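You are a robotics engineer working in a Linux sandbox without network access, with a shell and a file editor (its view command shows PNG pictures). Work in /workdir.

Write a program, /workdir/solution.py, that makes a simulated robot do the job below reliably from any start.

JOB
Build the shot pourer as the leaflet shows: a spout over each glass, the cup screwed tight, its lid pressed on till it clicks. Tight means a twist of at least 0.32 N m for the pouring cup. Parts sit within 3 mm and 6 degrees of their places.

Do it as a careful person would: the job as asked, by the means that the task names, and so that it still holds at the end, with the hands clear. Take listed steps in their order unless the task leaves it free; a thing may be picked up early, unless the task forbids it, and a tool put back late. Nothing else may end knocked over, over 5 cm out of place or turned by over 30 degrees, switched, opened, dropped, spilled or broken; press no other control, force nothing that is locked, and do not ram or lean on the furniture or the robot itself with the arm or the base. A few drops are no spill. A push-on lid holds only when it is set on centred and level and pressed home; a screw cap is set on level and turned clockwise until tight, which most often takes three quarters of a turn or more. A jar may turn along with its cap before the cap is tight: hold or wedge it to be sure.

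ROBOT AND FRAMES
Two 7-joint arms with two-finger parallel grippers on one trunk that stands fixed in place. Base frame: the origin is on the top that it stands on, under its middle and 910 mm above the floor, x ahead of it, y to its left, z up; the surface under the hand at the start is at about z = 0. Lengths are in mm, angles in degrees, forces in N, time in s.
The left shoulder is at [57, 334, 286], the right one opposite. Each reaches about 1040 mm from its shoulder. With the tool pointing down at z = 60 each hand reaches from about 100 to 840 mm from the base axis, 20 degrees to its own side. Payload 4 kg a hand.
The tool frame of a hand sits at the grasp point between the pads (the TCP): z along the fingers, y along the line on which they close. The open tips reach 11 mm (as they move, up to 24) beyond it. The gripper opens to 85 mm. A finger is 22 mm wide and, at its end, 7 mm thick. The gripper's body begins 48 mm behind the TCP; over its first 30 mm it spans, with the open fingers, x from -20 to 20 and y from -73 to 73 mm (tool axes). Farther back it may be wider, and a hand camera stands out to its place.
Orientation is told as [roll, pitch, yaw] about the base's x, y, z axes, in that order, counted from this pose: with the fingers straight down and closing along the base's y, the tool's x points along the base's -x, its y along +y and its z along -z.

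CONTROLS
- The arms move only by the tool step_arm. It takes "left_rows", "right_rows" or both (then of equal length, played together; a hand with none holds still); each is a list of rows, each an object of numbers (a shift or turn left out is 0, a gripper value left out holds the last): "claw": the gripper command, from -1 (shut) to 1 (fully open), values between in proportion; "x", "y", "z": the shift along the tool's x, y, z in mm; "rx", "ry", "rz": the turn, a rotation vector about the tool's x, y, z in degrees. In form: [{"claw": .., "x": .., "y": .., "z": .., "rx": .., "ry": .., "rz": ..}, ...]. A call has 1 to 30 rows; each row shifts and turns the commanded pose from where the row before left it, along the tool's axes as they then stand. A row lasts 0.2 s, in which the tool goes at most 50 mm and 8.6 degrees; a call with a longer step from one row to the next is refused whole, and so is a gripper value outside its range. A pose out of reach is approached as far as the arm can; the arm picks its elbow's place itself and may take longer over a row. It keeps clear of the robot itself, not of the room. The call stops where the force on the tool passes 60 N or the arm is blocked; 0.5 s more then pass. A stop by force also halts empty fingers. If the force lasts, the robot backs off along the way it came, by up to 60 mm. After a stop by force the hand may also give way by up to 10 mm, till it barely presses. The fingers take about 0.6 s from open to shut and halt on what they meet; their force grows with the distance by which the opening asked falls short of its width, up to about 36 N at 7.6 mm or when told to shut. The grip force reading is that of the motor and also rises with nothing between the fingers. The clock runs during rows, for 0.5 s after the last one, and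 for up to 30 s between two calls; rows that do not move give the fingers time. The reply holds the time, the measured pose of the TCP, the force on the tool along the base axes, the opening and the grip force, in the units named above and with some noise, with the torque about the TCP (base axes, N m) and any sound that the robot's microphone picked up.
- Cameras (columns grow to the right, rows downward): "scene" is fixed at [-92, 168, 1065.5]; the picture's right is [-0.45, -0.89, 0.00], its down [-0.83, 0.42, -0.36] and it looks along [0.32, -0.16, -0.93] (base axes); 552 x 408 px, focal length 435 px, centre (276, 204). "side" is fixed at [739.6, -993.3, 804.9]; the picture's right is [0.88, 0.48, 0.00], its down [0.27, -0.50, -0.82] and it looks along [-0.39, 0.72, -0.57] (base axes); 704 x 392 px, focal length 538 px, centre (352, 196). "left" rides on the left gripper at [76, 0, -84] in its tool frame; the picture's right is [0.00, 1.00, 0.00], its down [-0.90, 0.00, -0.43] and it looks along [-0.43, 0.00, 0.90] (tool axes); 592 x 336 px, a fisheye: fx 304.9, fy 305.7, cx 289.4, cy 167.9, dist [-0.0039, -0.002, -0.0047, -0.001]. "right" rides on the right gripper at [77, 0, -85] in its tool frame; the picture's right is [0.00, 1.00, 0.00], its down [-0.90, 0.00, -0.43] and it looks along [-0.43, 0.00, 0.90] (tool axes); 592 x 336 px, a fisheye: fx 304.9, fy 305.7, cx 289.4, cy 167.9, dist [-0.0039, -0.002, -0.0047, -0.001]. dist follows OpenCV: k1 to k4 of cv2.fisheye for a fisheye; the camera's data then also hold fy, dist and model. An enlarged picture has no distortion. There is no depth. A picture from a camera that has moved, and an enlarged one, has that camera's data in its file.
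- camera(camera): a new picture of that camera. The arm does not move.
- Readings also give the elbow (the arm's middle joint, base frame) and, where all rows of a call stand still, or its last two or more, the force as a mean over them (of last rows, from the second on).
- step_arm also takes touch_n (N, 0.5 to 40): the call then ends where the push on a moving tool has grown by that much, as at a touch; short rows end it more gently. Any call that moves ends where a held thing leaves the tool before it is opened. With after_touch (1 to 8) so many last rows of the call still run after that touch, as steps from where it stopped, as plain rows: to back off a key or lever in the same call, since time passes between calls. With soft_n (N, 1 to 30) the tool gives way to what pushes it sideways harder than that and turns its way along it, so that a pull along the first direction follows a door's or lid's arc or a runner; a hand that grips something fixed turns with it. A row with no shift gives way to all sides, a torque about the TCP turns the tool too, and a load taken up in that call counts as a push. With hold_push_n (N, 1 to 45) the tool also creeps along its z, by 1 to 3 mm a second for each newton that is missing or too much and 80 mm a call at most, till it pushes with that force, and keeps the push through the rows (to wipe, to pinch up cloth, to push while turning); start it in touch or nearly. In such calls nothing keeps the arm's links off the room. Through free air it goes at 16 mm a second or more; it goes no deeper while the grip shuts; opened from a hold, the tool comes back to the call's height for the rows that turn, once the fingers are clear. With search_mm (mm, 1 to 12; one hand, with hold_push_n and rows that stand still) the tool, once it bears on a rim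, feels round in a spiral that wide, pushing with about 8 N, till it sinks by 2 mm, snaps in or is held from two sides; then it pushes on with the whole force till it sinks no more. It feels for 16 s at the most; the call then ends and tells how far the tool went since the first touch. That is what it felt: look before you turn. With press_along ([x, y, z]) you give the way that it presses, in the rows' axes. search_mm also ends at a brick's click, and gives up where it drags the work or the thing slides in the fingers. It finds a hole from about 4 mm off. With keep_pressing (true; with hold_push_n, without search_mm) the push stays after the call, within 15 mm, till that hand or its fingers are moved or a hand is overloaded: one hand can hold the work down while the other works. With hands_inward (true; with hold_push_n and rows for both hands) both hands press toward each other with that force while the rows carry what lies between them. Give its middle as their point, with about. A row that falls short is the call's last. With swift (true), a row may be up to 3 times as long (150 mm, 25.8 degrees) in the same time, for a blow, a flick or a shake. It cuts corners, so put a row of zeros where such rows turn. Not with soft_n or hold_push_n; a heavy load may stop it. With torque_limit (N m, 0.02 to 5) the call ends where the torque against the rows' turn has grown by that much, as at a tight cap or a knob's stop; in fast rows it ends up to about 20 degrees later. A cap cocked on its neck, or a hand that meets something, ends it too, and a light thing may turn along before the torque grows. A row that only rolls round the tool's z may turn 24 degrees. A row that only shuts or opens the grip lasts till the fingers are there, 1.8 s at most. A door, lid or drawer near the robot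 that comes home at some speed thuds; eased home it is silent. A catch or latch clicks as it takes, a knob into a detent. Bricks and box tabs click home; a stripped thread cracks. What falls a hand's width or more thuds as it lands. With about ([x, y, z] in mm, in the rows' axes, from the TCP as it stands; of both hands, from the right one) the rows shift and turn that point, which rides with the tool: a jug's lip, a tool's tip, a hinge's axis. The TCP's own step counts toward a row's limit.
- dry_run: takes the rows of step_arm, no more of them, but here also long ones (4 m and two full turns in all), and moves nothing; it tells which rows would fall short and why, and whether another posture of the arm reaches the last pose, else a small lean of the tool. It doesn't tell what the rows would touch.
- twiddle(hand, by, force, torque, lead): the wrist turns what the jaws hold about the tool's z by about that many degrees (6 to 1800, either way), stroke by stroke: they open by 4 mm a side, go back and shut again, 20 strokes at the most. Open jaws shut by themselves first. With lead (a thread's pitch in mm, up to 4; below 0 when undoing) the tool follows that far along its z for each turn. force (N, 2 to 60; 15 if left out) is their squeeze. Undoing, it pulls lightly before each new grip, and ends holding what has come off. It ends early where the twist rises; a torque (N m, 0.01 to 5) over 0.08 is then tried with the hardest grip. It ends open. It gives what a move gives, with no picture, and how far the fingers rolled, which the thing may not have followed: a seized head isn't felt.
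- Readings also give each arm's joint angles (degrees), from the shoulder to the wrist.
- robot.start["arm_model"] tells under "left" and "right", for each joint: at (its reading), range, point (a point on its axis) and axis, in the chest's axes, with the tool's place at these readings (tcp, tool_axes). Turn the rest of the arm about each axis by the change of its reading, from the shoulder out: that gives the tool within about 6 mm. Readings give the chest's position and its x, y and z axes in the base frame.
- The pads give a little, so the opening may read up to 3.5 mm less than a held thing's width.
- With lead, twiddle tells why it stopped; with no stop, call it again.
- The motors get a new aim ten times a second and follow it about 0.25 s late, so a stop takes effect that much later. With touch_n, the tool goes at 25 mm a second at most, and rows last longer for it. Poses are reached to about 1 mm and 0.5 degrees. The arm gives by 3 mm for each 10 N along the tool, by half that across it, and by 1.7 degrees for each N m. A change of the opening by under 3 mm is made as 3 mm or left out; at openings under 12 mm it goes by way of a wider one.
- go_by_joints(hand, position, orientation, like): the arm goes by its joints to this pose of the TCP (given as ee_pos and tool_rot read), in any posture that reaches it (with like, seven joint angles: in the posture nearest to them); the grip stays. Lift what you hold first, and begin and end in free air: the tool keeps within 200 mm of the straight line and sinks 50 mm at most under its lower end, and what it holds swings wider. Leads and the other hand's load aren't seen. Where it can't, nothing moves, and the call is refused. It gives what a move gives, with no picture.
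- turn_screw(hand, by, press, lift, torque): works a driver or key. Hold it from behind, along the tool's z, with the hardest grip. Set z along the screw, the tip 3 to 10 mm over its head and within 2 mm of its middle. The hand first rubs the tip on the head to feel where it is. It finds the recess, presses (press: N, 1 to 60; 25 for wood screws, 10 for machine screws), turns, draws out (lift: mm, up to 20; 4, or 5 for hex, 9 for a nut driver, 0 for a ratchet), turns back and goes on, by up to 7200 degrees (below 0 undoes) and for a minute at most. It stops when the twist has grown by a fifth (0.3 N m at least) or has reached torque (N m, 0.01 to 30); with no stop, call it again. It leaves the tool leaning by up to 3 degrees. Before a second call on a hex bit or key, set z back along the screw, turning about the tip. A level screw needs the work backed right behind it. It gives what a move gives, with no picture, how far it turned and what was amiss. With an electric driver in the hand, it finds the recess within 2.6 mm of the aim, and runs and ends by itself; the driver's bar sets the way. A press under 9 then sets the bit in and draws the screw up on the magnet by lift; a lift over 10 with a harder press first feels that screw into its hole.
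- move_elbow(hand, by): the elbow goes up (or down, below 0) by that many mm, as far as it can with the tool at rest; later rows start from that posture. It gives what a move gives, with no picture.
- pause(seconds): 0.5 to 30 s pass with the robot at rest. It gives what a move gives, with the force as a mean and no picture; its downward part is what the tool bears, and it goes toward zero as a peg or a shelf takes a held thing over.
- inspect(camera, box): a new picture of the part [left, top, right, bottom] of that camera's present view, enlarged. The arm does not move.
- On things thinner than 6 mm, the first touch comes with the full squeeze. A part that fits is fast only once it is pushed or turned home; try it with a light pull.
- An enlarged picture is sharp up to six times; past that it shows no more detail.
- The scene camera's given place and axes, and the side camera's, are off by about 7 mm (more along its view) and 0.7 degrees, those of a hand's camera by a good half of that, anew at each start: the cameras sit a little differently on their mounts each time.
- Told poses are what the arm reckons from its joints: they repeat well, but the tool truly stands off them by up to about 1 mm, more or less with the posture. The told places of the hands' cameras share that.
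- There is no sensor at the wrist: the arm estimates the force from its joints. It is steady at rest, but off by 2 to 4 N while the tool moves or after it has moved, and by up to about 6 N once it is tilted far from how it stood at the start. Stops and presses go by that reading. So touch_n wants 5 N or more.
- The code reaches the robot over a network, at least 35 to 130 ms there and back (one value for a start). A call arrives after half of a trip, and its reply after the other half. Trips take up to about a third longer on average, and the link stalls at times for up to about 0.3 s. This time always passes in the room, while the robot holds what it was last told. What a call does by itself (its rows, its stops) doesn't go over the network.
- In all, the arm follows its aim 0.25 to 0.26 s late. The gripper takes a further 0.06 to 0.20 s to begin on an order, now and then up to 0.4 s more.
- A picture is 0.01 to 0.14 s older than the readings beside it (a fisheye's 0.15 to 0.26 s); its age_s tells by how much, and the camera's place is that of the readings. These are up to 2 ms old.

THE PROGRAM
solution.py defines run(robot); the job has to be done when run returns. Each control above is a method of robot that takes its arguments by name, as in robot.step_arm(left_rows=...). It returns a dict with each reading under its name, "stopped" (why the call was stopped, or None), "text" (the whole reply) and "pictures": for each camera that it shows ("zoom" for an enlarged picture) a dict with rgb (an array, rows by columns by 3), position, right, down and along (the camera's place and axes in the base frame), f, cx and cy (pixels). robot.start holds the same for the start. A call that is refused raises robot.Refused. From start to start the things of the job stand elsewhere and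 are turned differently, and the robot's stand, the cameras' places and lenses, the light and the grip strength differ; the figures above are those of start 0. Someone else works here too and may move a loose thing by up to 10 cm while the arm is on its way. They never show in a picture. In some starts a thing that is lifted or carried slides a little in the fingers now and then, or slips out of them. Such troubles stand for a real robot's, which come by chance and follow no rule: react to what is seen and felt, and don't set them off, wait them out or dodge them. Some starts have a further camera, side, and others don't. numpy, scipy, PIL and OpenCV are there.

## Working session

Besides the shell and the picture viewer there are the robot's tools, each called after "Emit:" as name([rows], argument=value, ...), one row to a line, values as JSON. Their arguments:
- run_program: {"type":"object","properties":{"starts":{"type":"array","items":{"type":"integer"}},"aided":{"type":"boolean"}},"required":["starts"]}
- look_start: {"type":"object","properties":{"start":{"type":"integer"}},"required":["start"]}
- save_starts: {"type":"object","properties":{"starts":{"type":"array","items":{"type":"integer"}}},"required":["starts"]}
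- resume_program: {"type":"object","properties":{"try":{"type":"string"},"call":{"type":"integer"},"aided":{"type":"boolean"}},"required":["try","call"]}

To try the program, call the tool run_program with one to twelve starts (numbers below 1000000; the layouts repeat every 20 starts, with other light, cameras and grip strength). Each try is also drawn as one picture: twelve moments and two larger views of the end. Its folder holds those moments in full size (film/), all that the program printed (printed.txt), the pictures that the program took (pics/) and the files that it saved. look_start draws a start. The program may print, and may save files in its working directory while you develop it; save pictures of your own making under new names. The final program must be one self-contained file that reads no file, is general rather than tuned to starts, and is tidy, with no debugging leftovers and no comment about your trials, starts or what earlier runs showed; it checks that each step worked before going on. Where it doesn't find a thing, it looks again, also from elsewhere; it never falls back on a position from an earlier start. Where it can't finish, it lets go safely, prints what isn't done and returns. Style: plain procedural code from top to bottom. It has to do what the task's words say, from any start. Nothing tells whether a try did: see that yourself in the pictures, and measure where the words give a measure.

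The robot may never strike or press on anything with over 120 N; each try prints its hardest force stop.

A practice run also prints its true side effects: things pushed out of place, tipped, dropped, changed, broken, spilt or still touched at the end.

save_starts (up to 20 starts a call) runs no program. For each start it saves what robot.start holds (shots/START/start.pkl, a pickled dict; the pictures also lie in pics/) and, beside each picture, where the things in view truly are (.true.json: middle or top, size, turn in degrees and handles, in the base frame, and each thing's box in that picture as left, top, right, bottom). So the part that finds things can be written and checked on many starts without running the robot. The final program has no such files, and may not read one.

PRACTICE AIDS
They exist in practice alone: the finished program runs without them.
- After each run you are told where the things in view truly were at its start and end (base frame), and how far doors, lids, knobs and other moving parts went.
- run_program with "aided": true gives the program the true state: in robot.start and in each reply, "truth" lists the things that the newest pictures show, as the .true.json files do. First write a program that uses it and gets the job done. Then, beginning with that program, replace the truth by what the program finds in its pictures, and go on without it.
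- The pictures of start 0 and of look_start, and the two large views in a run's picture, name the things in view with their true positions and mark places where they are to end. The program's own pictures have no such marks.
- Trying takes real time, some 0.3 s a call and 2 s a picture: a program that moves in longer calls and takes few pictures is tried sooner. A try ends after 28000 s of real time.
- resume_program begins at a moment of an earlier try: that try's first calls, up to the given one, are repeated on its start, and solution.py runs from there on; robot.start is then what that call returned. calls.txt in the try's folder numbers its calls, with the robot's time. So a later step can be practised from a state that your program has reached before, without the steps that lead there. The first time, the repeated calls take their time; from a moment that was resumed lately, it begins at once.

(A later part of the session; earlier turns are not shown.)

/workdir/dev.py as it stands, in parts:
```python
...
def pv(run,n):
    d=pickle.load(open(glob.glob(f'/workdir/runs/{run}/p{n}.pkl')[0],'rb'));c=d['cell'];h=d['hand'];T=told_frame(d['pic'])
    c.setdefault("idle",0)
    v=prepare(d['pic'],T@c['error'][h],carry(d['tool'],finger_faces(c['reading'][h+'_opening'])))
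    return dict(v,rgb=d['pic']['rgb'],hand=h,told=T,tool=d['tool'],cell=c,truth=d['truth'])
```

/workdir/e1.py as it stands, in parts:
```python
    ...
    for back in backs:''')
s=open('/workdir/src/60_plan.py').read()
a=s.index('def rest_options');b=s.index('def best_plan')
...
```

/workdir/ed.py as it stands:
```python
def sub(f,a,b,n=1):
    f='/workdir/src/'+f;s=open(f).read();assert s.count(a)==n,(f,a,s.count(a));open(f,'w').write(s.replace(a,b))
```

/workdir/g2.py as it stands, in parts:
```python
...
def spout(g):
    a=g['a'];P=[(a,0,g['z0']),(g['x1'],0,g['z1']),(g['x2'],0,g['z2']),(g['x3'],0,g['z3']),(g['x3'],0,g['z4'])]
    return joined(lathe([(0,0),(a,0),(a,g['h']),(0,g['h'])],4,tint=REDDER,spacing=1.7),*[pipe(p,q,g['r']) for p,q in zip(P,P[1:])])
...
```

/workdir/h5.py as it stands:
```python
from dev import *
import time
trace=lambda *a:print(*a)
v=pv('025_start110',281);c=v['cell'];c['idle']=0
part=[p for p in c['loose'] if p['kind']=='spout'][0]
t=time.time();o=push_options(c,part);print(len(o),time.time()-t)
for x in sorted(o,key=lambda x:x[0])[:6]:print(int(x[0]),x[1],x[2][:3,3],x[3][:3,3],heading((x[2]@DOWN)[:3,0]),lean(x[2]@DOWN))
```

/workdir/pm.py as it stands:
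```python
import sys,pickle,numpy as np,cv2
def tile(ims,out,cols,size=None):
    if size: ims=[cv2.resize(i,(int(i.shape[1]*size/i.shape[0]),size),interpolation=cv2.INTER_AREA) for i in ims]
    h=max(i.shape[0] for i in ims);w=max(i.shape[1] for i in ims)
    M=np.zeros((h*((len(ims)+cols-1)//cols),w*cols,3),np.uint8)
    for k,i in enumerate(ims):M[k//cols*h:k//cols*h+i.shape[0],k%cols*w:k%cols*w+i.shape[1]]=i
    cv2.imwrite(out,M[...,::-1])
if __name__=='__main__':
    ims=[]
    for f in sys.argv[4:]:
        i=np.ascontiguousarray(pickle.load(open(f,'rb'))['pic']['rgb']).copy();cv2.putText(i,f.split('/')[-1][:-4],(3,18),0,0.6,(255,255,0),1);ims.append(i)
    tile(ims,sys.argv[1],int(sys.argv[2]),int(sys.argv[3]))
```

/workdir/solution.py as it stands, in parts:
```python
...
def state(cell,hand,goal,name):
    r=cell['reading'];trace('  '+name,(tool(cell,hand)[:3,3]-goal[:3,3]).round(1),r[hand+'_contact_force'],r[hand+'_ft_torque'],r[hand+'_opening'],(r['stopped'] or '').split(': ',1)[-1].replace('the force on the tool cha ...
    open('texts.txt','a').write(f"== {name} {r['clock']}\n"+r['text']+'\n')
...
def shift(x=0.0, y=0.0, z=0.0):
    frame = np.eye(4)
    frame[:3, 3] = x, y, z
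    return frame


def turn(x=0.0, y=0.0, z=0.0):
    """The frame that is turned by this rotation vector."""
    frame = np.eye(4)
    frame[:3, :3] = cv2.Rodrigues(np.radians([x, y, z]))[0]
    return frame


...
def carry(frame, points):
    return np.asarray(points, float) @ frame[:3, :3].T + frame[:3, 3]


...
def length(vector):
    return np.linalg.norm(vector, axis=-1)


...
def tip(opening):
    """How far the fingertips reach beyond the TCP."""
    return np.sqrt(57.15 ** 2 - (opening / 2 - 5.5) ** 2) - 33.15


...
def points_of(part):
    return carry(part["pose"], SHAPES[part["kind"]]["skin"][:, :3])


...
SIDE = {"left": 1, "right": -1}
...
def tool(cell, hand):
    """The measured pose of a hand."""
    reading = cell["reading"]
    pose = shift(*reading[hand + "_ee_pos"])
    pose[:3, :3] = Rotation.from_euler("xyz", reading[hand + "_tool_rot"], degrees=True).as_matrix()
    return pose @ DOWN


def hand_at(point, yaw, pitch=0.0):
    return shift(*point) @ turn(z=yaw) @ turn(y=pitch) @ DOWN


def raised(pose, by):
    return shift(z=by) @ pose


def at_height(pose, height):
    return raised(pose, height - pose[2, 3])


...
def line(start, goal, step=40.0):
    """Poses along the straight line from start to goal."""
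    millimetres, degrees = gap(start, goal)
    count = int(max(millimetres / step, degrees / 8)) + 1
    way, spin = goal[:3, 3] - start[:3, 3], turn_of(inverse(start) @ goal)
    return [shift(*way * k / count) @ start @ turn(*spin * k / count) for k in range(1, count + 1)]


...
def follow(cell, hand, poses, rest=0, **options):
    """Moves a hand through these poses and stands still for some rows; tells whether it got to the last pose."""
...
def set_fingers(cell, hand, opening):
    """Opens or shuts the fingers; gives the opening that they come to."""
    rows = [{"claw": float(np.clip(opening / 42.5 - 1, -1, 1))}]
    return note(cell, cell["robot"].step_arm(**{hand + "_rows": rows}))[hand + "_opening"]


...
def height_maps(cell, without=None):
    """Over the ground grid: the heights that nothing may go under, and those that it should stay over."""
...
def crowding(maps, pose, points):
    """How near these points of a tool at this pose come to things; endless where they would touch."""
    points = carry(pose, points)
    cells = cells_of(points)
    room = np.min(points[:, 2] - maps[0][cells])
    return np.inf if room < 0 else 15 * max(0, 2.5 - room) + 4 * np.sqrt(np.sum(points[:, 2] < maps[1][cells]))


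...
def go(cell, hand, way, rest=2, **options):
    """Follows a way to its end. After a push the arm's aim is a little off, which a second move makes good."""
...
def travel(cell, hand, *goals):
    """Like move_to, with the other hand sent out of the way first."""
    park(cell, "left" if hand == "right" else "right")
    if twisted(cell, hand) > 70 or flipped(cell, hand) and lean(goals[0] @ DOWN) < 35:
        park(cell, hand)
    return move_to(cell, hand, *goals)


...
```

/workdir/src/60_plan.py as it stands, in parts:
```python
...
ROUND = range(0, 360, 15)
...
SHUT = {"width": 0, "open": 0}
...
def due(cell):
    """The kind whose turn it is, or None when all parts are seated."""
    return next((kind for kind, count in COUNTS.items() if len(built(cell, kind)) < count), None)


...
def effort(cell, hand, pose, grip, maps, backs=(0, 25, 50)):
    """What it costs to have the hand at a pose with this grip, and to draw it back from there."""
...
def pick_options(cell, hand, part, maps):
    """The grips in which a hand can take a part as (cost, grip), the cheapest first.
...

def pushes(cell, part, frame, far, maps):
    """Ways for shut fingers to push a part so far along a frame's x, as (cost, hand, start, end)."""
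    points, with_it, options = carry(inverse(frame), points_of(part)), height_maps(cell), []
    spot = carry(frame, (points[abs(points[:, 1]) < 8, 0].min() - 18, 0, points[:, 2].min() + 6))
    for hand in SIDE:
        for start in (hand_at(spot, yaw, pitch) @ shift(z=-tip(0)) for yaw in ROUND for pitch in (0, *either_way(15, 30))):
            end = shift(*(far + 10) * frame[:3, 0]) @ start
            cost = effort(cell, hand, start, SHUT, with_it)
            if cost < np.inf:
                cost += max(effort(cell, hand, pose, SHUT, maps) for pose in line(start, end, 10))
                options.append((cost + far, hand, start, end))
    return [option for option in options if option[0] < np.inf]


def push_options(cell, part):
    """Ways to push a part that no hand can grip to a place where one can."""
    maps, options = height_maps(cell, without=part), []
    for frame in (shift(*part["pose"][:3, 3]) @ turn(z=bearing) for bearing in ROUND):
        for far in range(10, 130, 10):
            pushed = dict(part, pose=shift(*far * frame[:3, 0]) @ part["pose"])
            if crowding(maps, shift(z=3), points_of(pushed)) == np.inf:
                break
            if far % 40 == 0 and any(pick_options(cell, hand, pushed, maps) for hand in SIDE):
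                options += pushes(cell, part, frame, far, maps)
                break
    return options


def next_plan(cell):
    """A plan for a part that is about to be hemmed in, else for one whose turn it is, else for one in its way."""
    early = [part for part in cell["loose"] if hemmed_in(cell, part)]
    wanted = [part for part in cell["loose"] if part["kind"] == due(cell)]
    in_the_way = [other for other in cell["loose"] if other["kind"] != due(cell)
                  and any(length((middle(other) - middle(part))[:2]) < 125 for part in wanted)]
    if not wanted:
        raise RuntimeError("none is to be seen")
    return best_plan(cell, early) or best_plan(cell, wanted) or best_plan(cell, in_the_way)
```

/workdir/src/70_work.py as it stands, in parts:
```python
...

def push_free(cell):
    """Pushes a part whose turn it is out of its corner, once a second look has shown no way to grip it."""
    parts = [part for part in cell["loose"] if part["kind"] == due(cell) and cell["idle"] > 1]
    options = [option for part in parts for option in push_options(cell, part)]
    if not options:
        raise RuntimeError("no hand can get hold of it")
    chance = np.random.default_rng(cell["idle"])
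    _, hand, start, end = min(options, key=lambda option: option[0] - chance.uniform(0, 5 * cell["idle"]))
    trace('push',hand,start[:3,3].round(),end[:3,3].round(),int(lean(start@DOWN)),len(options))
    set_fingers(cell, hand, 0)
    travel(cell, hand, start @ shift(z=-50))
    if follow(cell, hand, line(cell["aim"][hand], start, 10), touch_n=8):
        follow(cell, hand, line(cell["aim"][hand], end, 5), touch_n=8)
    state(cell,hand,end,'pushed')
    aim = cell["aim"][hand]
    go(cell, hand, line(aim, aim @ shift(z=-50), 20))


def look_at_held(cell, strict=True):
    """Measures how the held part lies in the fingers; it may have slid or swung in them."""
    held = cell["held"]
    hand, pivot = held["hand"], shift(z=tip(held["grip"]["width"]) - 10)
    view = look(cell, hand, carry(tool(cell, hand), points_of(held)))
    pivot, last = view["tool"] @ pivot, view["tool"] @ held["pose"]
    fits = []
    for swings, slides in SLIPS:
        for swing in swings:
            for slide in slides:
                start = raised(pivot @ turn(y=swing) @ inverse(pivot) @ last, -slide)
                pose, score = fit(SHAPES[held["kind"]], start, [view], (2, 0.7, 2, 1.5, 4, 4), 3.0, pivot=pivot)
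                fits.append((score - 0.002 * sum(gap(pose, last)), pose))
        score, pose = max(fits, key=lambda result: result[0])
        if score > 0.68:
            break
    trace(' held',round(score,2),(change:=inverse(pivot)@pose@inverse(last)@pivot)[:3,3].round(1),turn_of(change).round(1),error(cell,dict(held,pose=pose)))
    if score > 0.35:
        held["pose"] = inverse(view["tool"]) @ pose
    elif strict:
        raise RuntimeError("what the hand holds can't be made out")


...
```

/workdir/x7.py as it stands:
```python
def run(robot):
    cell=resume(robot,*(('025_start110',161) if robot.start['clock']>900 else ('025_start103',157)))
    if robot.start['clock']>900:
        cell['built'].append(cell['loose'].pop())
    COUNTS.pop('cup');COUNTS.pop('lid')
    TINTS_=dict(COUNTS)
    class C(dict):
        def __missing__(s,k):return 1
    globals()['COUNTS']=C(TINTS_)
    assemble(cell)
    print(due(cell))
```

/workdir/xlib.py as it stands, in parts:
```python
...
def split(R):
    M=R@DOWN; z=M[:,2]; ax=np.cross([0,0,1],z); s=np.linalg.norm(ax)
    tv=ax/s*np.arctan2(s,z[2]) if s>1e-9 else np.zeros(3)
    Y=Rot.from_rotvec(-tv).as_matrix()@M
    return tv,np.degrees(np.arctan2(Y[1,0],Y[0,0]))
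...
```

```bash
cd /workdir; grep -v "carrier\|  bit\|elbow" runs/026_start110/trace.txt | cut -c1-200 | head -24;  grep -v "carrier\|  bit\|elbow\|close\|high" runs/027_start103/trace.txt | cut -c1-160 | head -60
```

```text
938 p8 survey [440. -80.] [('cu', 83, 447, -304, 0), ('sp', 86, 489, -84, 0), ('li', 68, 438, -509, 0)]
938 p8 MISHAP spout no hand can get hold of it 
968 p16 survey [440. -80.] [('cu', 72, 447, -304, 0), ('sp', 88, 489, -84, 0), ('li', 67, 437, -508, 0)]
968 p16 push left [489. -33.  39.] [ 489. -123.   39.] 0 1
996 p16   pushed [-0.4 -0.2 -0.4] [0.2, 2.4, -0.4] [-0.34, 0.07, 0.02] 0.0  
1020 p24 survey [440. -80.] [('cu', 58, 447, -304, 0), ('sp', 90, 503, -117, 0), ('li', 72, 437, -508, 0)]
1020 p24 MISHAP spout no hand can get hold of it 
1052 p32 survey [440. -80.] [('cu', 83, 447, -304, 0), ('sp', 93, 504, -118, 0), ('li', 66, 438, -509, 0)]
1052 p32 MISHAP spout no hand can get hold of it 
1082 p40 survey [440. -80.] [('cu', 72, 447, -304, 0), ('sp', 93, 503, -118, 2), ('li', 68, 437, -508, 0)]
1082 p40 MISHAP spout no hand can get hold of it 
1118 p48 survey [440. -80.] [('cu', 59, 447, -304, 0), ('sp', 91, 503, -118, 0), ('li', 74, 437, -508, 0)]
1118 p48 MISHAP spout no hand can get hold of it 
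1150 p56 survey [440. -80.] [('cu', 83, 447, -304, 0), ('sp', 92, 504, -118, 0), ('li', 67, 438, -509, 0)]
1150 p56 MISHAP spout no hand can get hold of it 
1180 p64 survey [440. -80.] [('cu', 71, 447, -304, 0), ('sp', 89, 503, -118, 0), ('li', 68, 437, -508, 0)]
1180 p64 MISHAP spout no hand can get hold of it 
1214 p72 survey [440. -80.] [('cu', 59, 447, -304, 0), ('sp', 91, 503, -118, 0), ('li', 72, 437, -508, 0)]
1214 p72 MISHAP spout no hand can get hold of it 
1248 p80 survey [440. -80.] [('cu', 83, 447, -304, 0), ('sp', 92, 504, -118, 0), ('li', 68, 438, -509, 0)]
1248 p80 MISHAP spout no hand can get hold of it 
1278 p88 survey [440. -80.] [('cu', 71, 447, -304, 0), ('sp', 92, 503, -118, 2), ('li', 68, 437, -508, 0)]
1278 p88 MISHAP spout no hand can get hold of it 
1313 p96 survey [440. -80.] [('cu', 58, 448, -304, 0), ('sp', 90, 503, -118, 0), ('li', 72, 437, -509, 0)]
829 p8 survey [440. -31.] [('cu', 84, 446, -255, 0), ('sp', 86, 360, -415, 0), ('sp', 71, 544, -430, 173), ('li', 67, 298, -290, 3)]
829 p8 plan spout right 156 seat [ 336. -415.   38.] lean 0 w 18
842 p9 plan spout right 515 aside [ 339. -412.   37.] lean 24 w 18
846 p10 plan spout right 119 seat [ 337. -413.   38.] lean 0 w 18
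851 p11 plan spout right 116 seat [ 338. -412.   38.] lean 0 w 18
858 p11  grip 18.2 [0.3 0.2]
860 p12  held 0.9 [-0.3 -0.1  3. ] [-0.   2.5 -0.2] e[-3.7  0.2 -1.8] t3/0
864 p13  held 0.85 [-0.5 -0.  -0.5] [-0.2  3.7  0.2] e[-3.7 -0.   0.5] t5/2
870 p14   hook -1 3.2 2 [-0.4, 0.2, -0.2]
872 p14   lower6 [ 0.1  0.  -2.3] [-1.3, -0.8, 1.7] [0.2, -0.42, -0.15] 18.2  
872 p15  held 0.79 [-0.  -0.  -0.1] [0.2 2.3 0. ] e[-2.9 -0.6  1.5] t3/6
872 p15  in spout 0 [ 0.8 -2.3  2.2] right
875 p17  SEATED spout 0.87 [ 0.8 -0.7  0.9] e[-2.1 -0.6 -1.2] t1/4
875 p17 plan spout right 1092 aside [ 539. -412.   40.] lean 6 w 18
880 p18 plan spout right 1082 aside [ 539. -411.   41.] lean 7 w 18
885 p19 plan spout right 1076 aside [ 539. -410.   40.] lean 4 w 18
892 p19  grip 18.2 [0.5 0.2]
894 p20  held 0.84 [ 0.6 -0.1  0.4] [-0.1 -0.  -0.2] e[-1.9  0.8 -0.5] t175/175
898 p21  held 0.86 [ 0.3 -0.2  1.5] [-0.4 -4.5  0.2] e[-2.9  0.  -2. ] t174/175
902 p21  aside [ 351. -390.   30.] 178 tool 2 -1.4 True
904 p21 plan spout right 880 aside [ 370. -390.   40.] lean 44 w 18
909 p22 plan spout right 881 aside [ 370. -391.   40.] lean 45 w 18
912 p23 plan spout right 878 aside [ 368. -391.   39.] lean 45 w 18
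918 p23  grip 18.2 [0.5 0.2]
920 p24  held 0.76 [ 3.2 -0.1  2.3] [-0.   2.3 -0.6] e[-4.4 -0.7 -1.7] t178/175
931 p25  held 0.78 [ 0.3 -0.1  0.4] [0.  0.7 0.2] e[ 0.9  2.4 -2.5] t89/93
935 p25  aside [ 531. -390.   18.] 90 tool 44 -0.9 True
937 p25 plan spout right 510 aside [ 552. -378.   39.] lean 30 w 18
954 p25   untwist right [62.8, 9.4, 105.6, 90.4, 160.4, -26.8, -41.2]
963 p25   untwist right [3.3, -0.9, 29.9, 91.0, 1.3, 24.7, 104.1]
967 p25   untwist right [2.2, -0.8, 28.6, 90.8, 0.7, 90.0, 104.2]
973 p26 plan spout right 501 aside [ 546. -383.   39.] lean 30 w 18
977 p27 plan spout right 494 aside [ 547. -383.   39.] lean 30 w 18
985 p27  grip 18.2 [0.7 0.3]
987 p28  held 0.9 [ 0.9 -0.2  0.5] [ 0.1 -0.5 -0. ] e[-3.1 -1.5 -1.2] t91/90
1002 p29  held 0.94 [ 0.1 -0.1  0.1] [-0.2 -0.1  0. ] e[-0.5  1.5 -1.3] t0/0
1006 p29  aside [ 561. -373.    9.] 0 tool 60 -1.0 True
1009 p29 plan spout right 150 seat [ 561. -373.   38.] lean 0 w 18
1014 p29 MISHAP spout the right hand did not get where it was sent (None) 
1019 p29   untwist right [-17.8, 0.0, 12.4, 93.5, 175.7, -24.8, -64.1]
1029 p29   untwist right [-11.9, -0.5, 14.8, 90.5, 0.8, 24.9, 104.3]
1033 p29   untwist right [-12.1, -0.4, 14.9, 90.3, 0.0, 90.1, 105.0]
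1047 p37 survey [440. -31.] [('cu', 67, 447, -256, 0), ('sp', 90, 537, -384, 0), ('li', 62, 298, -290, 3)]
1047 p37 plan spout right 224 seat [ 557. -376.   38.] lean 0 w 18
1059 p38 plan spout right 234 seat [ 557. -375.   36.] lean 0 w 18
1062 p39 plan spout right 208 seat [ 557. -376.   38.] lean 0 w 18
1068 p39  grip 18.2 [0.5 0.1]
1070 p40  held 0.92 [ 2.2 -0.2  1.5] [-0.1 -1.  -0.2] e[-2.2 -1.6 -1.6] t1/0
1078 p41  held 0.94 [ 0.2 -0.1 -0.4] [-0.1  0.1 -0.1] e[-1.4 -0.1 -1. ] t0/0
1084 p42   hook -1 3.2 2 [-0.5, 0.1, -0.6]
1086 p42   lower6 [-0.   0.3 -0.5] [-1.0, 1.4, 3.9] [0.01, -0.16, -0.14] 18.2  
1086 p43  held 0.82 [ 0.4  0.  -0.5] [-0.2  0.4 -0. ] e[-0.6 -0.8 -0.8] t1/1
1086 p43  in spout 0 [0.3 0.  0.6] right
1089 p45  SEATED spout 0.81 [ 0.5 -0.1  1.4] e[-1.4 -0.6 -1.7] t2/2
```

```bash
cd /workdir && python - <<'E'
import re
from ed import sub
s=open('src/60_plan.py').read()
a=s.index('def pushes(');b=s.index('def next_plan(')
s=s[:a]+'''def drags(cell, spout, way, maps):
    """Ways for shut fingers to drag a spout by the top of its block, as (cost, hand, start, end)."""
    top = carry(spout["pose"], (0, 0, 10.2)) + (0, 0, 10)
    options = []
    for hand in SIDE:
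        for start in (hand_at(top, yaw) @ shift(z=-tip(0)) for yaw in ROUND):
            end = shift(*way) @ start
            cost = max(effort(cell, hand, pose, SHUT, maps) for pose in [start] + line(start, end, 10))
            options.append((cost + length(way), hand, start, end))
    return [option for option in options if option[0] < np.inf]


def drag_options(cell, spout):
    """Ways to drag a spout that no hand can grip to a place where one can."""
    maps, options = height_maps(cell, without=spout), []
    for bearing in ROUND:
        for far in range(10, 130, 10):
            way = carry(turn(z=bearing), (far, 0, 0))
            dragged = dict(spout, pose=shift(*way) @ spout["pose"])
            if crowding(maps, shift(z=3), points_of(dragged)) == np.inf:
                break
            if far % 40 == 0 and any(pick_options(cell, hand, dragged, maps) for hand in SIDE):
                options += drags(cell, spout, way, maps)
    return options


'''+s[b:]
open('src/60_plan.py','w').write(s)
s=open('src/70_work.py').read()
a=s.index('def push_free(');b=s.index('def look_at_held(')
s=s[:a]+'''def drag_free(cell):
    """Drags a spout out of its corner, once a second look has shown no way to grip it."""
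    spouts = [part for part in cell["loose"] if part["kind"] == due(cell) == "spout" and cell["idle"] > 1]
    options = [option for spout in spouts for option in drag_options(cell, spout)]
    if not options:
        raise RuntimeError("no hand can get hold of it")
    chance = np.random.default_rng(cell["idle"])
    _, hand, start, end = min(options, key=lambda option: option[0] - chance.uniform(0, 5 * cell["idle"]))
    trace('drag',hand,start[:3,3].round(),end[:3,3].round(),len(options))
    set_fingers(cell, hand, 0)
    travel(cell, hand, raised(start, 40))
    follow(cell, hand, line(cell["aim"][hand], raised(start, -5), 4), touch_n=6)
    state(cell,hand,start,'touch')
    aim = cell["aim"][hand]
    if abs(aim[2, 3] - start[2, 3]) < 6:
        follow(cell, hand, line(aim, at_height(end, aim[2, 3]), 5), hold_push_n=6)
    state(cell,hand,end,'dragged')
    aim = cell["aim"][hand] = tool(cell, hand)
    go(cell, hand, line(aim, raised(aim, 50), 20))


'''+s[b:]
open('src/70_work.py','w').write(s)
sub('90_run.py','push_free','drag_free')
E
sed -i 's/push_options/drag_options/' h5.py; python h5.py
sed -i 's/^    assemble(cell)/    globals()["ROUNDS"]=4\n    assemble(cell)/' x7.py; cat src/[0-9]*.py xhead.py x7.py > solution.py; python -m py_compile solution.py
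```

```text
61 3.221991539001465
59 right [ 489.07 -108.27   53.02] [ 489.07 -148.27   53.02] -14.999999999999996 0.0
68 right [ 489.07 -108.27   53.02] [ 489.07 -148.27   53.02] 0.0 0.0
69 right [ 489.07 -108.27   53.02] [ 489.07 -148.27   53.02] -30.00000000000003 0.0
69 left [ 489.07 -108.27   53.02] [ 489.07 -148.27   53.02] 14.999999999999998 0.0
70 left [ 489.07 -108.27   53.02] [ 489.07 -148.27   53.02] 0.0 0.0
74 right [ 489.07 -108.27   53.02] [ 489.07 -148.27   53.02] 14.999999999999998 0.0
```

Emit:
resume_program(try="025_start110", call=576, aided=true)

```text
start 110: the program ran to its end; ended at 1101 s after 119 calls; force stops 0; side effects: none; picture: runs/028_start110/film.png
truly, at the start (base frame, mm): marble base middle [340.0, -80.0, 29.0], turned -90.0 degrees; walnut column middle [429.0, 220.0, 47.0], turned 151.0 degrees; brass hub middle [304.0, 335.0, 35.0], turned -67.0 degrees; shot glass middle [206.0, 81.0, 37.0], turned -91.0 degrees; copper spout middle [256.0, -494.0, 19.0], turned -96.0 degrees; shot glass middle [246.0, 140.0, 37.0], turned 85.0 degrees; copper spout middle [172.0, -286.0, 15.0], turned 30.0 degrees; shot glass middle [334.0, 103.0, 37.0], turned -90.0 degrees; copper spout middle [169.0, -424.0, 16.0], turned 148.0 degrees; shot glass middle [363.0, 194.0, 37.0], turned 75.0 degrees; copper spout middle [307.0, -276.0, 19.0], turned 10.0 degrees; shot glass middle [442.0, 108.0, 37.0], turned -42.0 degrees; copper spout middle [492.0, -85.0, 19.0], turned 88.0 degrees; shot glass middle [513.0, 221.0, 37.0], turned 62.0 degrees; copper spout middle [319.0, -500.0, 19.0], turned -44.0 degrees; pouring cup middle [450.0, -305.0, 57.0], turned -90.0 degrees
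truly, at the end (base frame, mm): marble base middle [339.0, -80.0, 29.0], turned -90.0 degrees; walnut column middle [339.0, -80.0, 66.0], turned -88.0 degrees; brass hub middle [339.0, -80.0, 113.0], turned -27.0 degrees; shot glass middle [339.0, 17.0, 57.0], turned 149.0 degrees; copper spout middle [278.0, -49.0, 117.0], turned 153.0 degrees; shot glass middle [338.0, -178.0, 57.0], turned -64.0 degrees; copper spout middle [282.0, -118.0, 117.0], turned -147.0 degrees; shot glass middle [424.0, -129.0, 57.0], turned 45.0 degrees; copper spout middle [343.0, -148.0, 117.0], turned -87.0 degrees; shot glass middle [424.0, -32.0, 57.0], turned -165.0 degrees; copper spout middle [335.0, -11.0, 117.0], turned 93.0 degrees; shot glass middle [254.0, -129.0, 57.0], turned -155.0 degrees; copper spout middle [400.0, -111.0, 117.0], turned -27.0 degrees; shot glass middle [255.0, -31.0, 57.0], turned -179.0 degrees; copper spout middle [397.0, -42.0, 117.0], turned 33.0 degrees; pouring cup middle [450.0, -305.0, 57.0], turned -90.0 degrees
Trouble with the spout: no hand can get hold of it
None
```

```bash
cd /workdir; grep -v "carrier\|  bit\|elbow" runs/028_start110/trace.txt | cut -c1-200 | head -40
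```

```text
938 p8 survey [440. -80.] [('cu', 84, 447, -304, 0), ('sp', 84, 489, -85, 0), ('li', 67, 438, -509, 0)]
938 p8 MISHAP spout no hand can get hold of it 
967 p16 survey [440. -80.] [('cu', 72, 447, -304, 0), ('sp', 84, 489, -84, 0), ('li', 68, 437, -508, 0)]
967 p16 drag right [ 489. -108.   53.] [ 479. -147.   53.] 44
992 p16   touch [ 0.8  0.3 -0.2] [-0.2, 0.2, 1.2] [-0.05, 0.09, 0.1] 0.0 TOUCH 
994 p16   dragged [ 1.4  1.  -0.3] [0.9, 1.7, 5.9] [-0.03, 0.03, 0.02] 0.0  
1016 p24 survey [440. -80.] [('cu', 59, 448, -304, 0), ('sp', 84, 479, -122, 0), ('li', 73, 437, -509, 0)]
1016 p24 plan spout right 439 aside [ 478. -122.   31.] lean 8 w 66
1038 p25  high ((0.72), 1.0) e[-1.2 -0.6 -0.8] t3/0
1038 p25 plan spout right 432 aside [ 482. -123.   31.] lean 5 w 66
1047 p26  close ((0.88), 1.0) ((0.62), 0.98) e[-0.3 -0.1  0.1] t0/0 e[-0.8 -0.2  1. ] t0/0
1047 p26 plan spout right 418 aside [ 483. -123.   32.] lean 7 w 66
1056 p26  grip 66.4 [0.6 0.1]
1058 p27  held 0.89 [-1.1 -0.   0.8] [ 0.2  0.1 -0.1] e[-0.1 -0.5 -0. ] t0/0
1063 p28  held 0.93 [-0.4 -0.1  0.4] [-0.2  1.2 -0.1] e[-0.2 -1.6 -0.4] t1/0
1066 p28  aside [ 299. -409.    9.] 0 tool 6 -0.8 True
1069 p28 plan spout right 150 seat [ 299. -409.   38.] lean 0 w 18
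1073 p29  high ((0.86), 1.0) e[-1.8 -0.8  0.2] t0/0
1073 p29 plan spout right 146 seat [ 298. -410.   38.] lean 0 w 18
1076 p30  close ((0.91), 0.99) ((0.73), 1.0) e[-2.1 -1.6 -0.4] t0/0 e[-1.8 -0.9  0.1] t0/0
1076 p30 plan spout right 143 seat [ 298. -410.   38.] lean 0 w 18
1083 p30  grip 18.1 [0.7 0.1]
1085 p31  held 0.94 [-0.4 -0.3  3. ] [0.1 3.3 0.3] e[-3.2 -3.1 -0.5] t3/0
1089 p32  held 0.85 [ 0.2 -0.1 -0.3] [0.1 0.6 0. ] e[-3.8  0.4  0.2] t1/4
1096 p33   hook -1 3.2 2 [-0.3, 1.0, 0.4]
1097 p33   lower6 [ 1.5  0.9 -0.8] [2.2, -0.6, 3.5] [-0.16, -0.06, 0.03] 18.1  
1097 p34  held 0.8 [ 0.2 -0.  -0.5] [ 0.  0. -0.] e[-3.7  0.1  0.4] t1/5
1097 p34  in spout 0 [ 2.  -0.3  0.2] right
1100 p36  SEATED spout 0.84 [ 0.6 -0.3  0.2] e[-1.7 -0.6  0.3] t0/4
```

```bash
cd /workdir && f(){ grep -v "carrier\|  bit\|elbow\|survey" runs/025_start$1/trace.txt | awk -v a=$2 -v b=$3 '{n=substr($2,2)+0} n>=a && n<=b' | cut -c1-150; echo; }; f 107 127 128; f 107 145 146; f 107 181 184; f 114 135 136; f 115 93 94; f 101 75 76
```

```text
696 p127  high (0.36, 0.69) e[-4.1 22.4 28.7] t77/11
696 p127 plan spout right 441 aside [ 351. -440.   41.] lean 40 w 18
701 p128  close (0.39, 0.51) (0.35, 0.67) e[-10.4  22.9  22.8] t65/11 e[-5.4 22.1 26.3] t79/11
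701 p128 plan spout right 459 aside [ 346. -440.   41.] lean 32 w 18
709 p128  touch [7.3 0.1] [-1.1, -0.8, -1.5]
709 p128 MISHAP spout the fingers met something on their way 

796 p145  high (0.44, 0.81) e[-0.4  0.4  1.7] t0/90
796 p145 plan spout left 414 aside [ 148. -280.   23.] lean 14 w 66
800 p146  close (0.62, 0.89) (0.51, 0.89) e[-1.4  0.3 -0.3] t9/90 e[-1.   0.4 -0. ] t9/90
800 p146 plan spout left 587 aside [ 143. -285.   34.] lean 55 w 18
800 p146 dry left [ 134. -245.   62.]  8: joint 6 at its end (1 is at the shoulder); short by 21.0 mm and 0.0 degrees; anoth
800 p146 dry left [ 134. -245.   62.]  8: joint 6 at its end (1 is at the shoulder); short by 9.0 mm and 0.0 degrees; another
800 p146 dry left [ 134. -245.   62.]  8: joint 6 at its end (1 is at the shoulder); short by 36.0 mm and 0.0 degrees
800 p146 dry left [ 131. -233.   71.]  8: joint 6 at its end (1 is at the shoulder); short by 8.0 mm and 0.0 degrees; another posture of the arm reach
800 p146 dry left [ 131. -233.   71.]  12: the arm would meet the other arm; short by 2.0 mm and 3.0 degrees; another posture of the arm reaches the l
800 p146 dry left [ 131. -233.   71.]  8: joint 6 at its end (1 is at the shoulder); short by 20.0 mm and 0.0 degrees; anothe
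800 p146 MISHAP spout the left hand has no way to its work 

1124 p181  held 0.87 [-0.3 -0.2  0.4] [-0.1 -0.3  0.4] e[-0.4  0.2  0.5] t90/89
1127 p181  aside [ 358. -371.   18.] 90 tool 54 1.6 True
1130 p181 plan spout right 524 aside [ 345. -392.   40.] lean 30 w 18
1145 p182  high (0.83, 0.95) e[-0.4  1.5  0.3] t90/90
1145 p182 plan spout right 517 aside [ 344. -391.   40.] lean 30 w 18
1151 p183  close (0.94, 0.96) (0.88, 0.96) e[-0.3  1.7  0.9] t90/90 e[-0.7  1.1  1.2] t91/90
1151 p183 plan spout right 514 aside [ 344. -391.   40.] lean 30 w 18
1159 p183  grip 17.9 [0.5 0.3]
1161 p184  held 0.35 [0.3 0.  0.1] [ -0.  -76.2  -0. ] e[ -8.4 -13.8  30.6] t167/93
1161 p184 MISHAP spout what the hand holds can't be made out 
1171 p184 HEARD thud
1171 p184 MISHAP spout the right hand did not get where it was sent (stopped in row 1 (right hand): the held thing left the tool; the commanded pose i

821 p135  close (0.53, 0.76) (0.38, 0.68) e[  8.9 -29.8 -10.4] t36/90 e[  7.6 -32.8   0.1] t9/90
821 p135 plan spout left 141 seat [430. 298.  39.] lean 8 w 18
827 p136  close (0.52, 0.7) (0.49, 0.7) e[  7.9 -32.8   0.2] t9/90 e[  7.8 -32.7   0.5] t9/90
827 p136 plan spout left 139 seat [430. 298.  39.] lean 8 w 18
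832 p136  touch [7.2 0.3] [1.1, -0.5, 1.5]
832 p136 MISHAP spout the fingers met something on their way 

474 p93  close (0.81, 0.63) (0.61, 0.69) e[-1.4  0.4 -0.5] t84/84 e[-0.2  0.1 -1.1] t84/84
474 p93 plan glass right 449 aside [ 69. 107.  32.] lean 30 w 44
483 p93  grip 43.3 [0.4 0.3]
485 p94  held 0.75 [ 1.3  0.  -0.9] [0.  2.  0.3] e[-0.9 -0.3 -1.7] t82/84
502 p94   again [ 3.1 -6.2 12.1]
504 p94 MISHAP glass the right hand did not get where it was sent (None) 

382 p75  high (0.65, 0.73) e[0.4 0.1 2.4] t0/0
382 p75 plan glass right 30 seat [178. 260.  74.] lean 0 w 44
385 p76  close (0.81, 0.91) (0.69, 0.92) e[ 0.6 -0.3  0.8] t0/0 e[ 0.7 -0.3  0.5] t0/0
385 p76 plan glass right 27 seat [178. 260.  72.] lean 0 w 44
392 p76  grip 0.0 [0.7 0.2]
393 p76 MISHAP glass the fingers did not close on it 
```

```bash
cd /workdir && cat > h6.py <<'E'
import glob,re,numpy as np,collections
R=collections.defaultdict(list)
for f in sorted(glob.glob('runs/02[2-5]_start*/trace.txt')):
    kind=None
    for l in open(f):
        w=l.split()
        if len(w)<4:continue
        if w[2]=='plan':kind=w[3]
        if w[2] in('high','close') and 'e[' in l:
            sc=[float(x) for x in re.findall(r'[\d.]+',l.split(w[2])[1].split('e[')[0])]
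            e=re.findall(r'e\[(.*?)\] t(\d+)/(\d+)',l)[-1];d=np.linalg.norm([float(x) for x in e[0].split()])
            bad=d>9 or abs(int(e[1])-int(e[2]))>20
            if len(sc)>=2:R[kind,w[2],bad].append((round((sc[0]*sc[1])**.5,2),sc[0],f[5:-10],w[1],int(e[1]),int(e[2]),int(d)))
for k in sorted(R):
    a=np.array([r[0] for r in R[k]]);print(k,len(a),np.percentile(a,[0,2,10,50,100]).round(2), [r for r in R[k] if '103' not in r[2]] if k[2] else '')
E
python h6.py; python - <<'E'
from dev import *
ims=[]
for r,n in (('107',127),('107',145),('107',146),('107',184),('114',134),('114',135)):
    v=pv('025_start'+r,n);i=v['rgb'];s=400/max(i.shape[:2]);i=cv2.resize(i,None,fx=s,fy=s);ims.append(np.pad(i,((0,400-i.shape[0]),(0,400-i.shape[1]),(0,0))))
cv2.imwrite('v/a.png',np.vstack([np.hstack(ims[:3]),np.hstack(ims[3:])])[...,::-1])
E
```

```text
('column', 'close', False) 32 [0.85 0.86 0.87 0.91 0.94] 
('column', 'high', False) 32 [0.76 0.8  0.85 0.92 0.96] 
('cup', 'close', False) 26 [0.6  0.61 0.66 0.7  0.78] 
('cup', 'high', False) 26 [0.83 0.84 0.86 0.9  0.94] 
('glass', 'close', False) 217 [0.39 0.55 0.83 0.88 0.93] 
('glass', 'close', np.True_) 6 [0. 0. 0. 0. 0.] [(0.0, 0.03, '022_start63', 'p60', 0, 0, 81), (0.0, 0.02, '022_start75', 'p55', 0, 0, 71), (0.0, 0.02, '023_start83', 'p44', 0, 0, 81), (0.0, 0.02, '023_start89', 'p52', 0, 0, 87), (0.0, 0.03, '025_start104', 'p52', 0, 0, 54), (0.0, 0.03, '025_start112', 'p52', 0, 0, 88)]
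('glass', 'high', False) 223 [0.43 0.58 0.63 0.7  0.86] 
('hub', 'close', False) 43 [0.79 0.81 0.82 0.85 0.89] 
('hub', 'close', np.True_) 4 [0.06 0.06 0.07 0.1  0.11] [(0.06, 0.04, '023_start81', 'p28', 0, 0, 97), (0.11, 0.07, '023_start98', 'p28', 0, 0, 81), (0.09, 0.05, '025_start107', 'p28', 1, 0, 89), (0.1, 0.05, '025_start117', 'p32', 0, 0, 71)]
('hub', 'high', False) 45 [0.81 0.82 0.82 0.86 0.9 ] 
('spout', 'close', False) 356 [0.34 0.39 0.78 0.94 0.99] 
('spout', 'close', np.True_) 26 [0.18 0.22 0.36 0.54 0.9 ] [(0.18, 0.19, '022_start63', 'p177', 0, 90, 19), (0.26, 0.27, '022_start63', 'p212', 0, 90, 18), (0.38, 0.39, '022_start63', 'p216', 91, 90, 16), (0.36, 0.39, '022_start67', 'p129', 93, 11, 35), (0.36, 0.4, '022_start67', 'p131', 83, 11, 35), (0.47, 0.38, '022_start67', 'p133', 83, 11, 35), (0.51, 0.47, '022_start74', 'p138', 80, 11, 36), (0.42, 0.27, '022_start74', 'p139', 62, 11, 37), (0.57, 0.47, '022_start74', 'p141', 80, 11, 34), (0.48, 0.33, '025_start107', 'p125', 77, 11, 35), (0.42, 0.4, '025_start107', 'p126', 72, 11, 34), (0.45, 0.39, '025_start107', 'p128', 79, 11, 34), (0.74, 0.62, '025_start107', 'p146', 9, 90, 1), (0.51, 0.4, '025_start110', 'p151', 66, 0, 26), (0.52, 0.47, '025_start114', 'p130', 87, 11, 33), (0.56, 0.45, '025_start114', 'p131', 87, 11, 34), (0.63, 0.53, '025_start114', 'p135', 9, 90, 33), (0.6, 0.52, '025_start114', 'p136', 9, 90, 33)]
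('spout', 'high', False) 333 [0.44 0.47 0.71 0.87 0.97] 
('spout', 'high', np.True_) 38 [0.48 0.49 0.5  0.84 0.93] [(0.48, 0.29, '022_start63', 'p176', 0, 90, 21), (0.49, 0.31, '022_start63', 'p211', 0, 90, 18), (0.59, 0.42, '022_start63', 'p215', 90, 90, 16), (0.66, 0.49, '022_start63', 'p217', 89, 90, 18), (0.5, 0.37, '022_start67', 'p128', 92, 11, 36), (0.5, 0.37, '022_start67', 'p130', 80, 11, 37), (0.51, 0.37, '022_start67', 'p132', 79, 11, 37), (0.66, 0.5, '022_start67', 'p261', 10, 90, 3), (0.56, 0.49, '022_start74', 'p137', 87, 11, 34), (0.56, 0.48, '022_start74', 'p140', 78, 11, 33), (0.75, 0.59, '023_start83', 'p159', 90, 90, 9), (0.92, 0.85, '023_start87', 'p115', 15, 0, 12), (0.92, 0.86, '023_start87', 'p127', 5, 0, 10), (0.89, 0.79, '023_start93', 'p99', 0, 0, 10), (0.9, 0.81, '023_start98', 'p112', 0, 0, 10), (0.91, 0.83, '023_start99', 'p93', 0, 0, 9), (0.69, 0.57, '025_start107', 'p124', 77, 11, 34), (0.5, 0.36, '025_start107', 'p127', 77, 11, 36), (0.6, 0.44, '025_start107', 'p145', 0, 90, 1), (0.56, 0.43, '025_start110', 'p150', 81, 0, 31), (0.84, 0.7, '025_start112', 'p112', 5, 0, 9), (0.85, 0.73, '025_start114', 'p100', 0, 0, 9), (0.56, 0.46, '025_start114', 'p129', 91, 11, 34), (0.49, 0.36, '025_start114', 'p134', 11, 90, 32), (0.88, 0.78, '025_start115', 'p122', 0, 0, 10), (0.93, 0.87, '025_start115', 'p130', 0, 0, 10), (0.9, 0.82, '025_start115', 'p146', 0, 0, 10), (0.87, 0.77, '025_start115', 'p158', 0, 0, 9)]
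```

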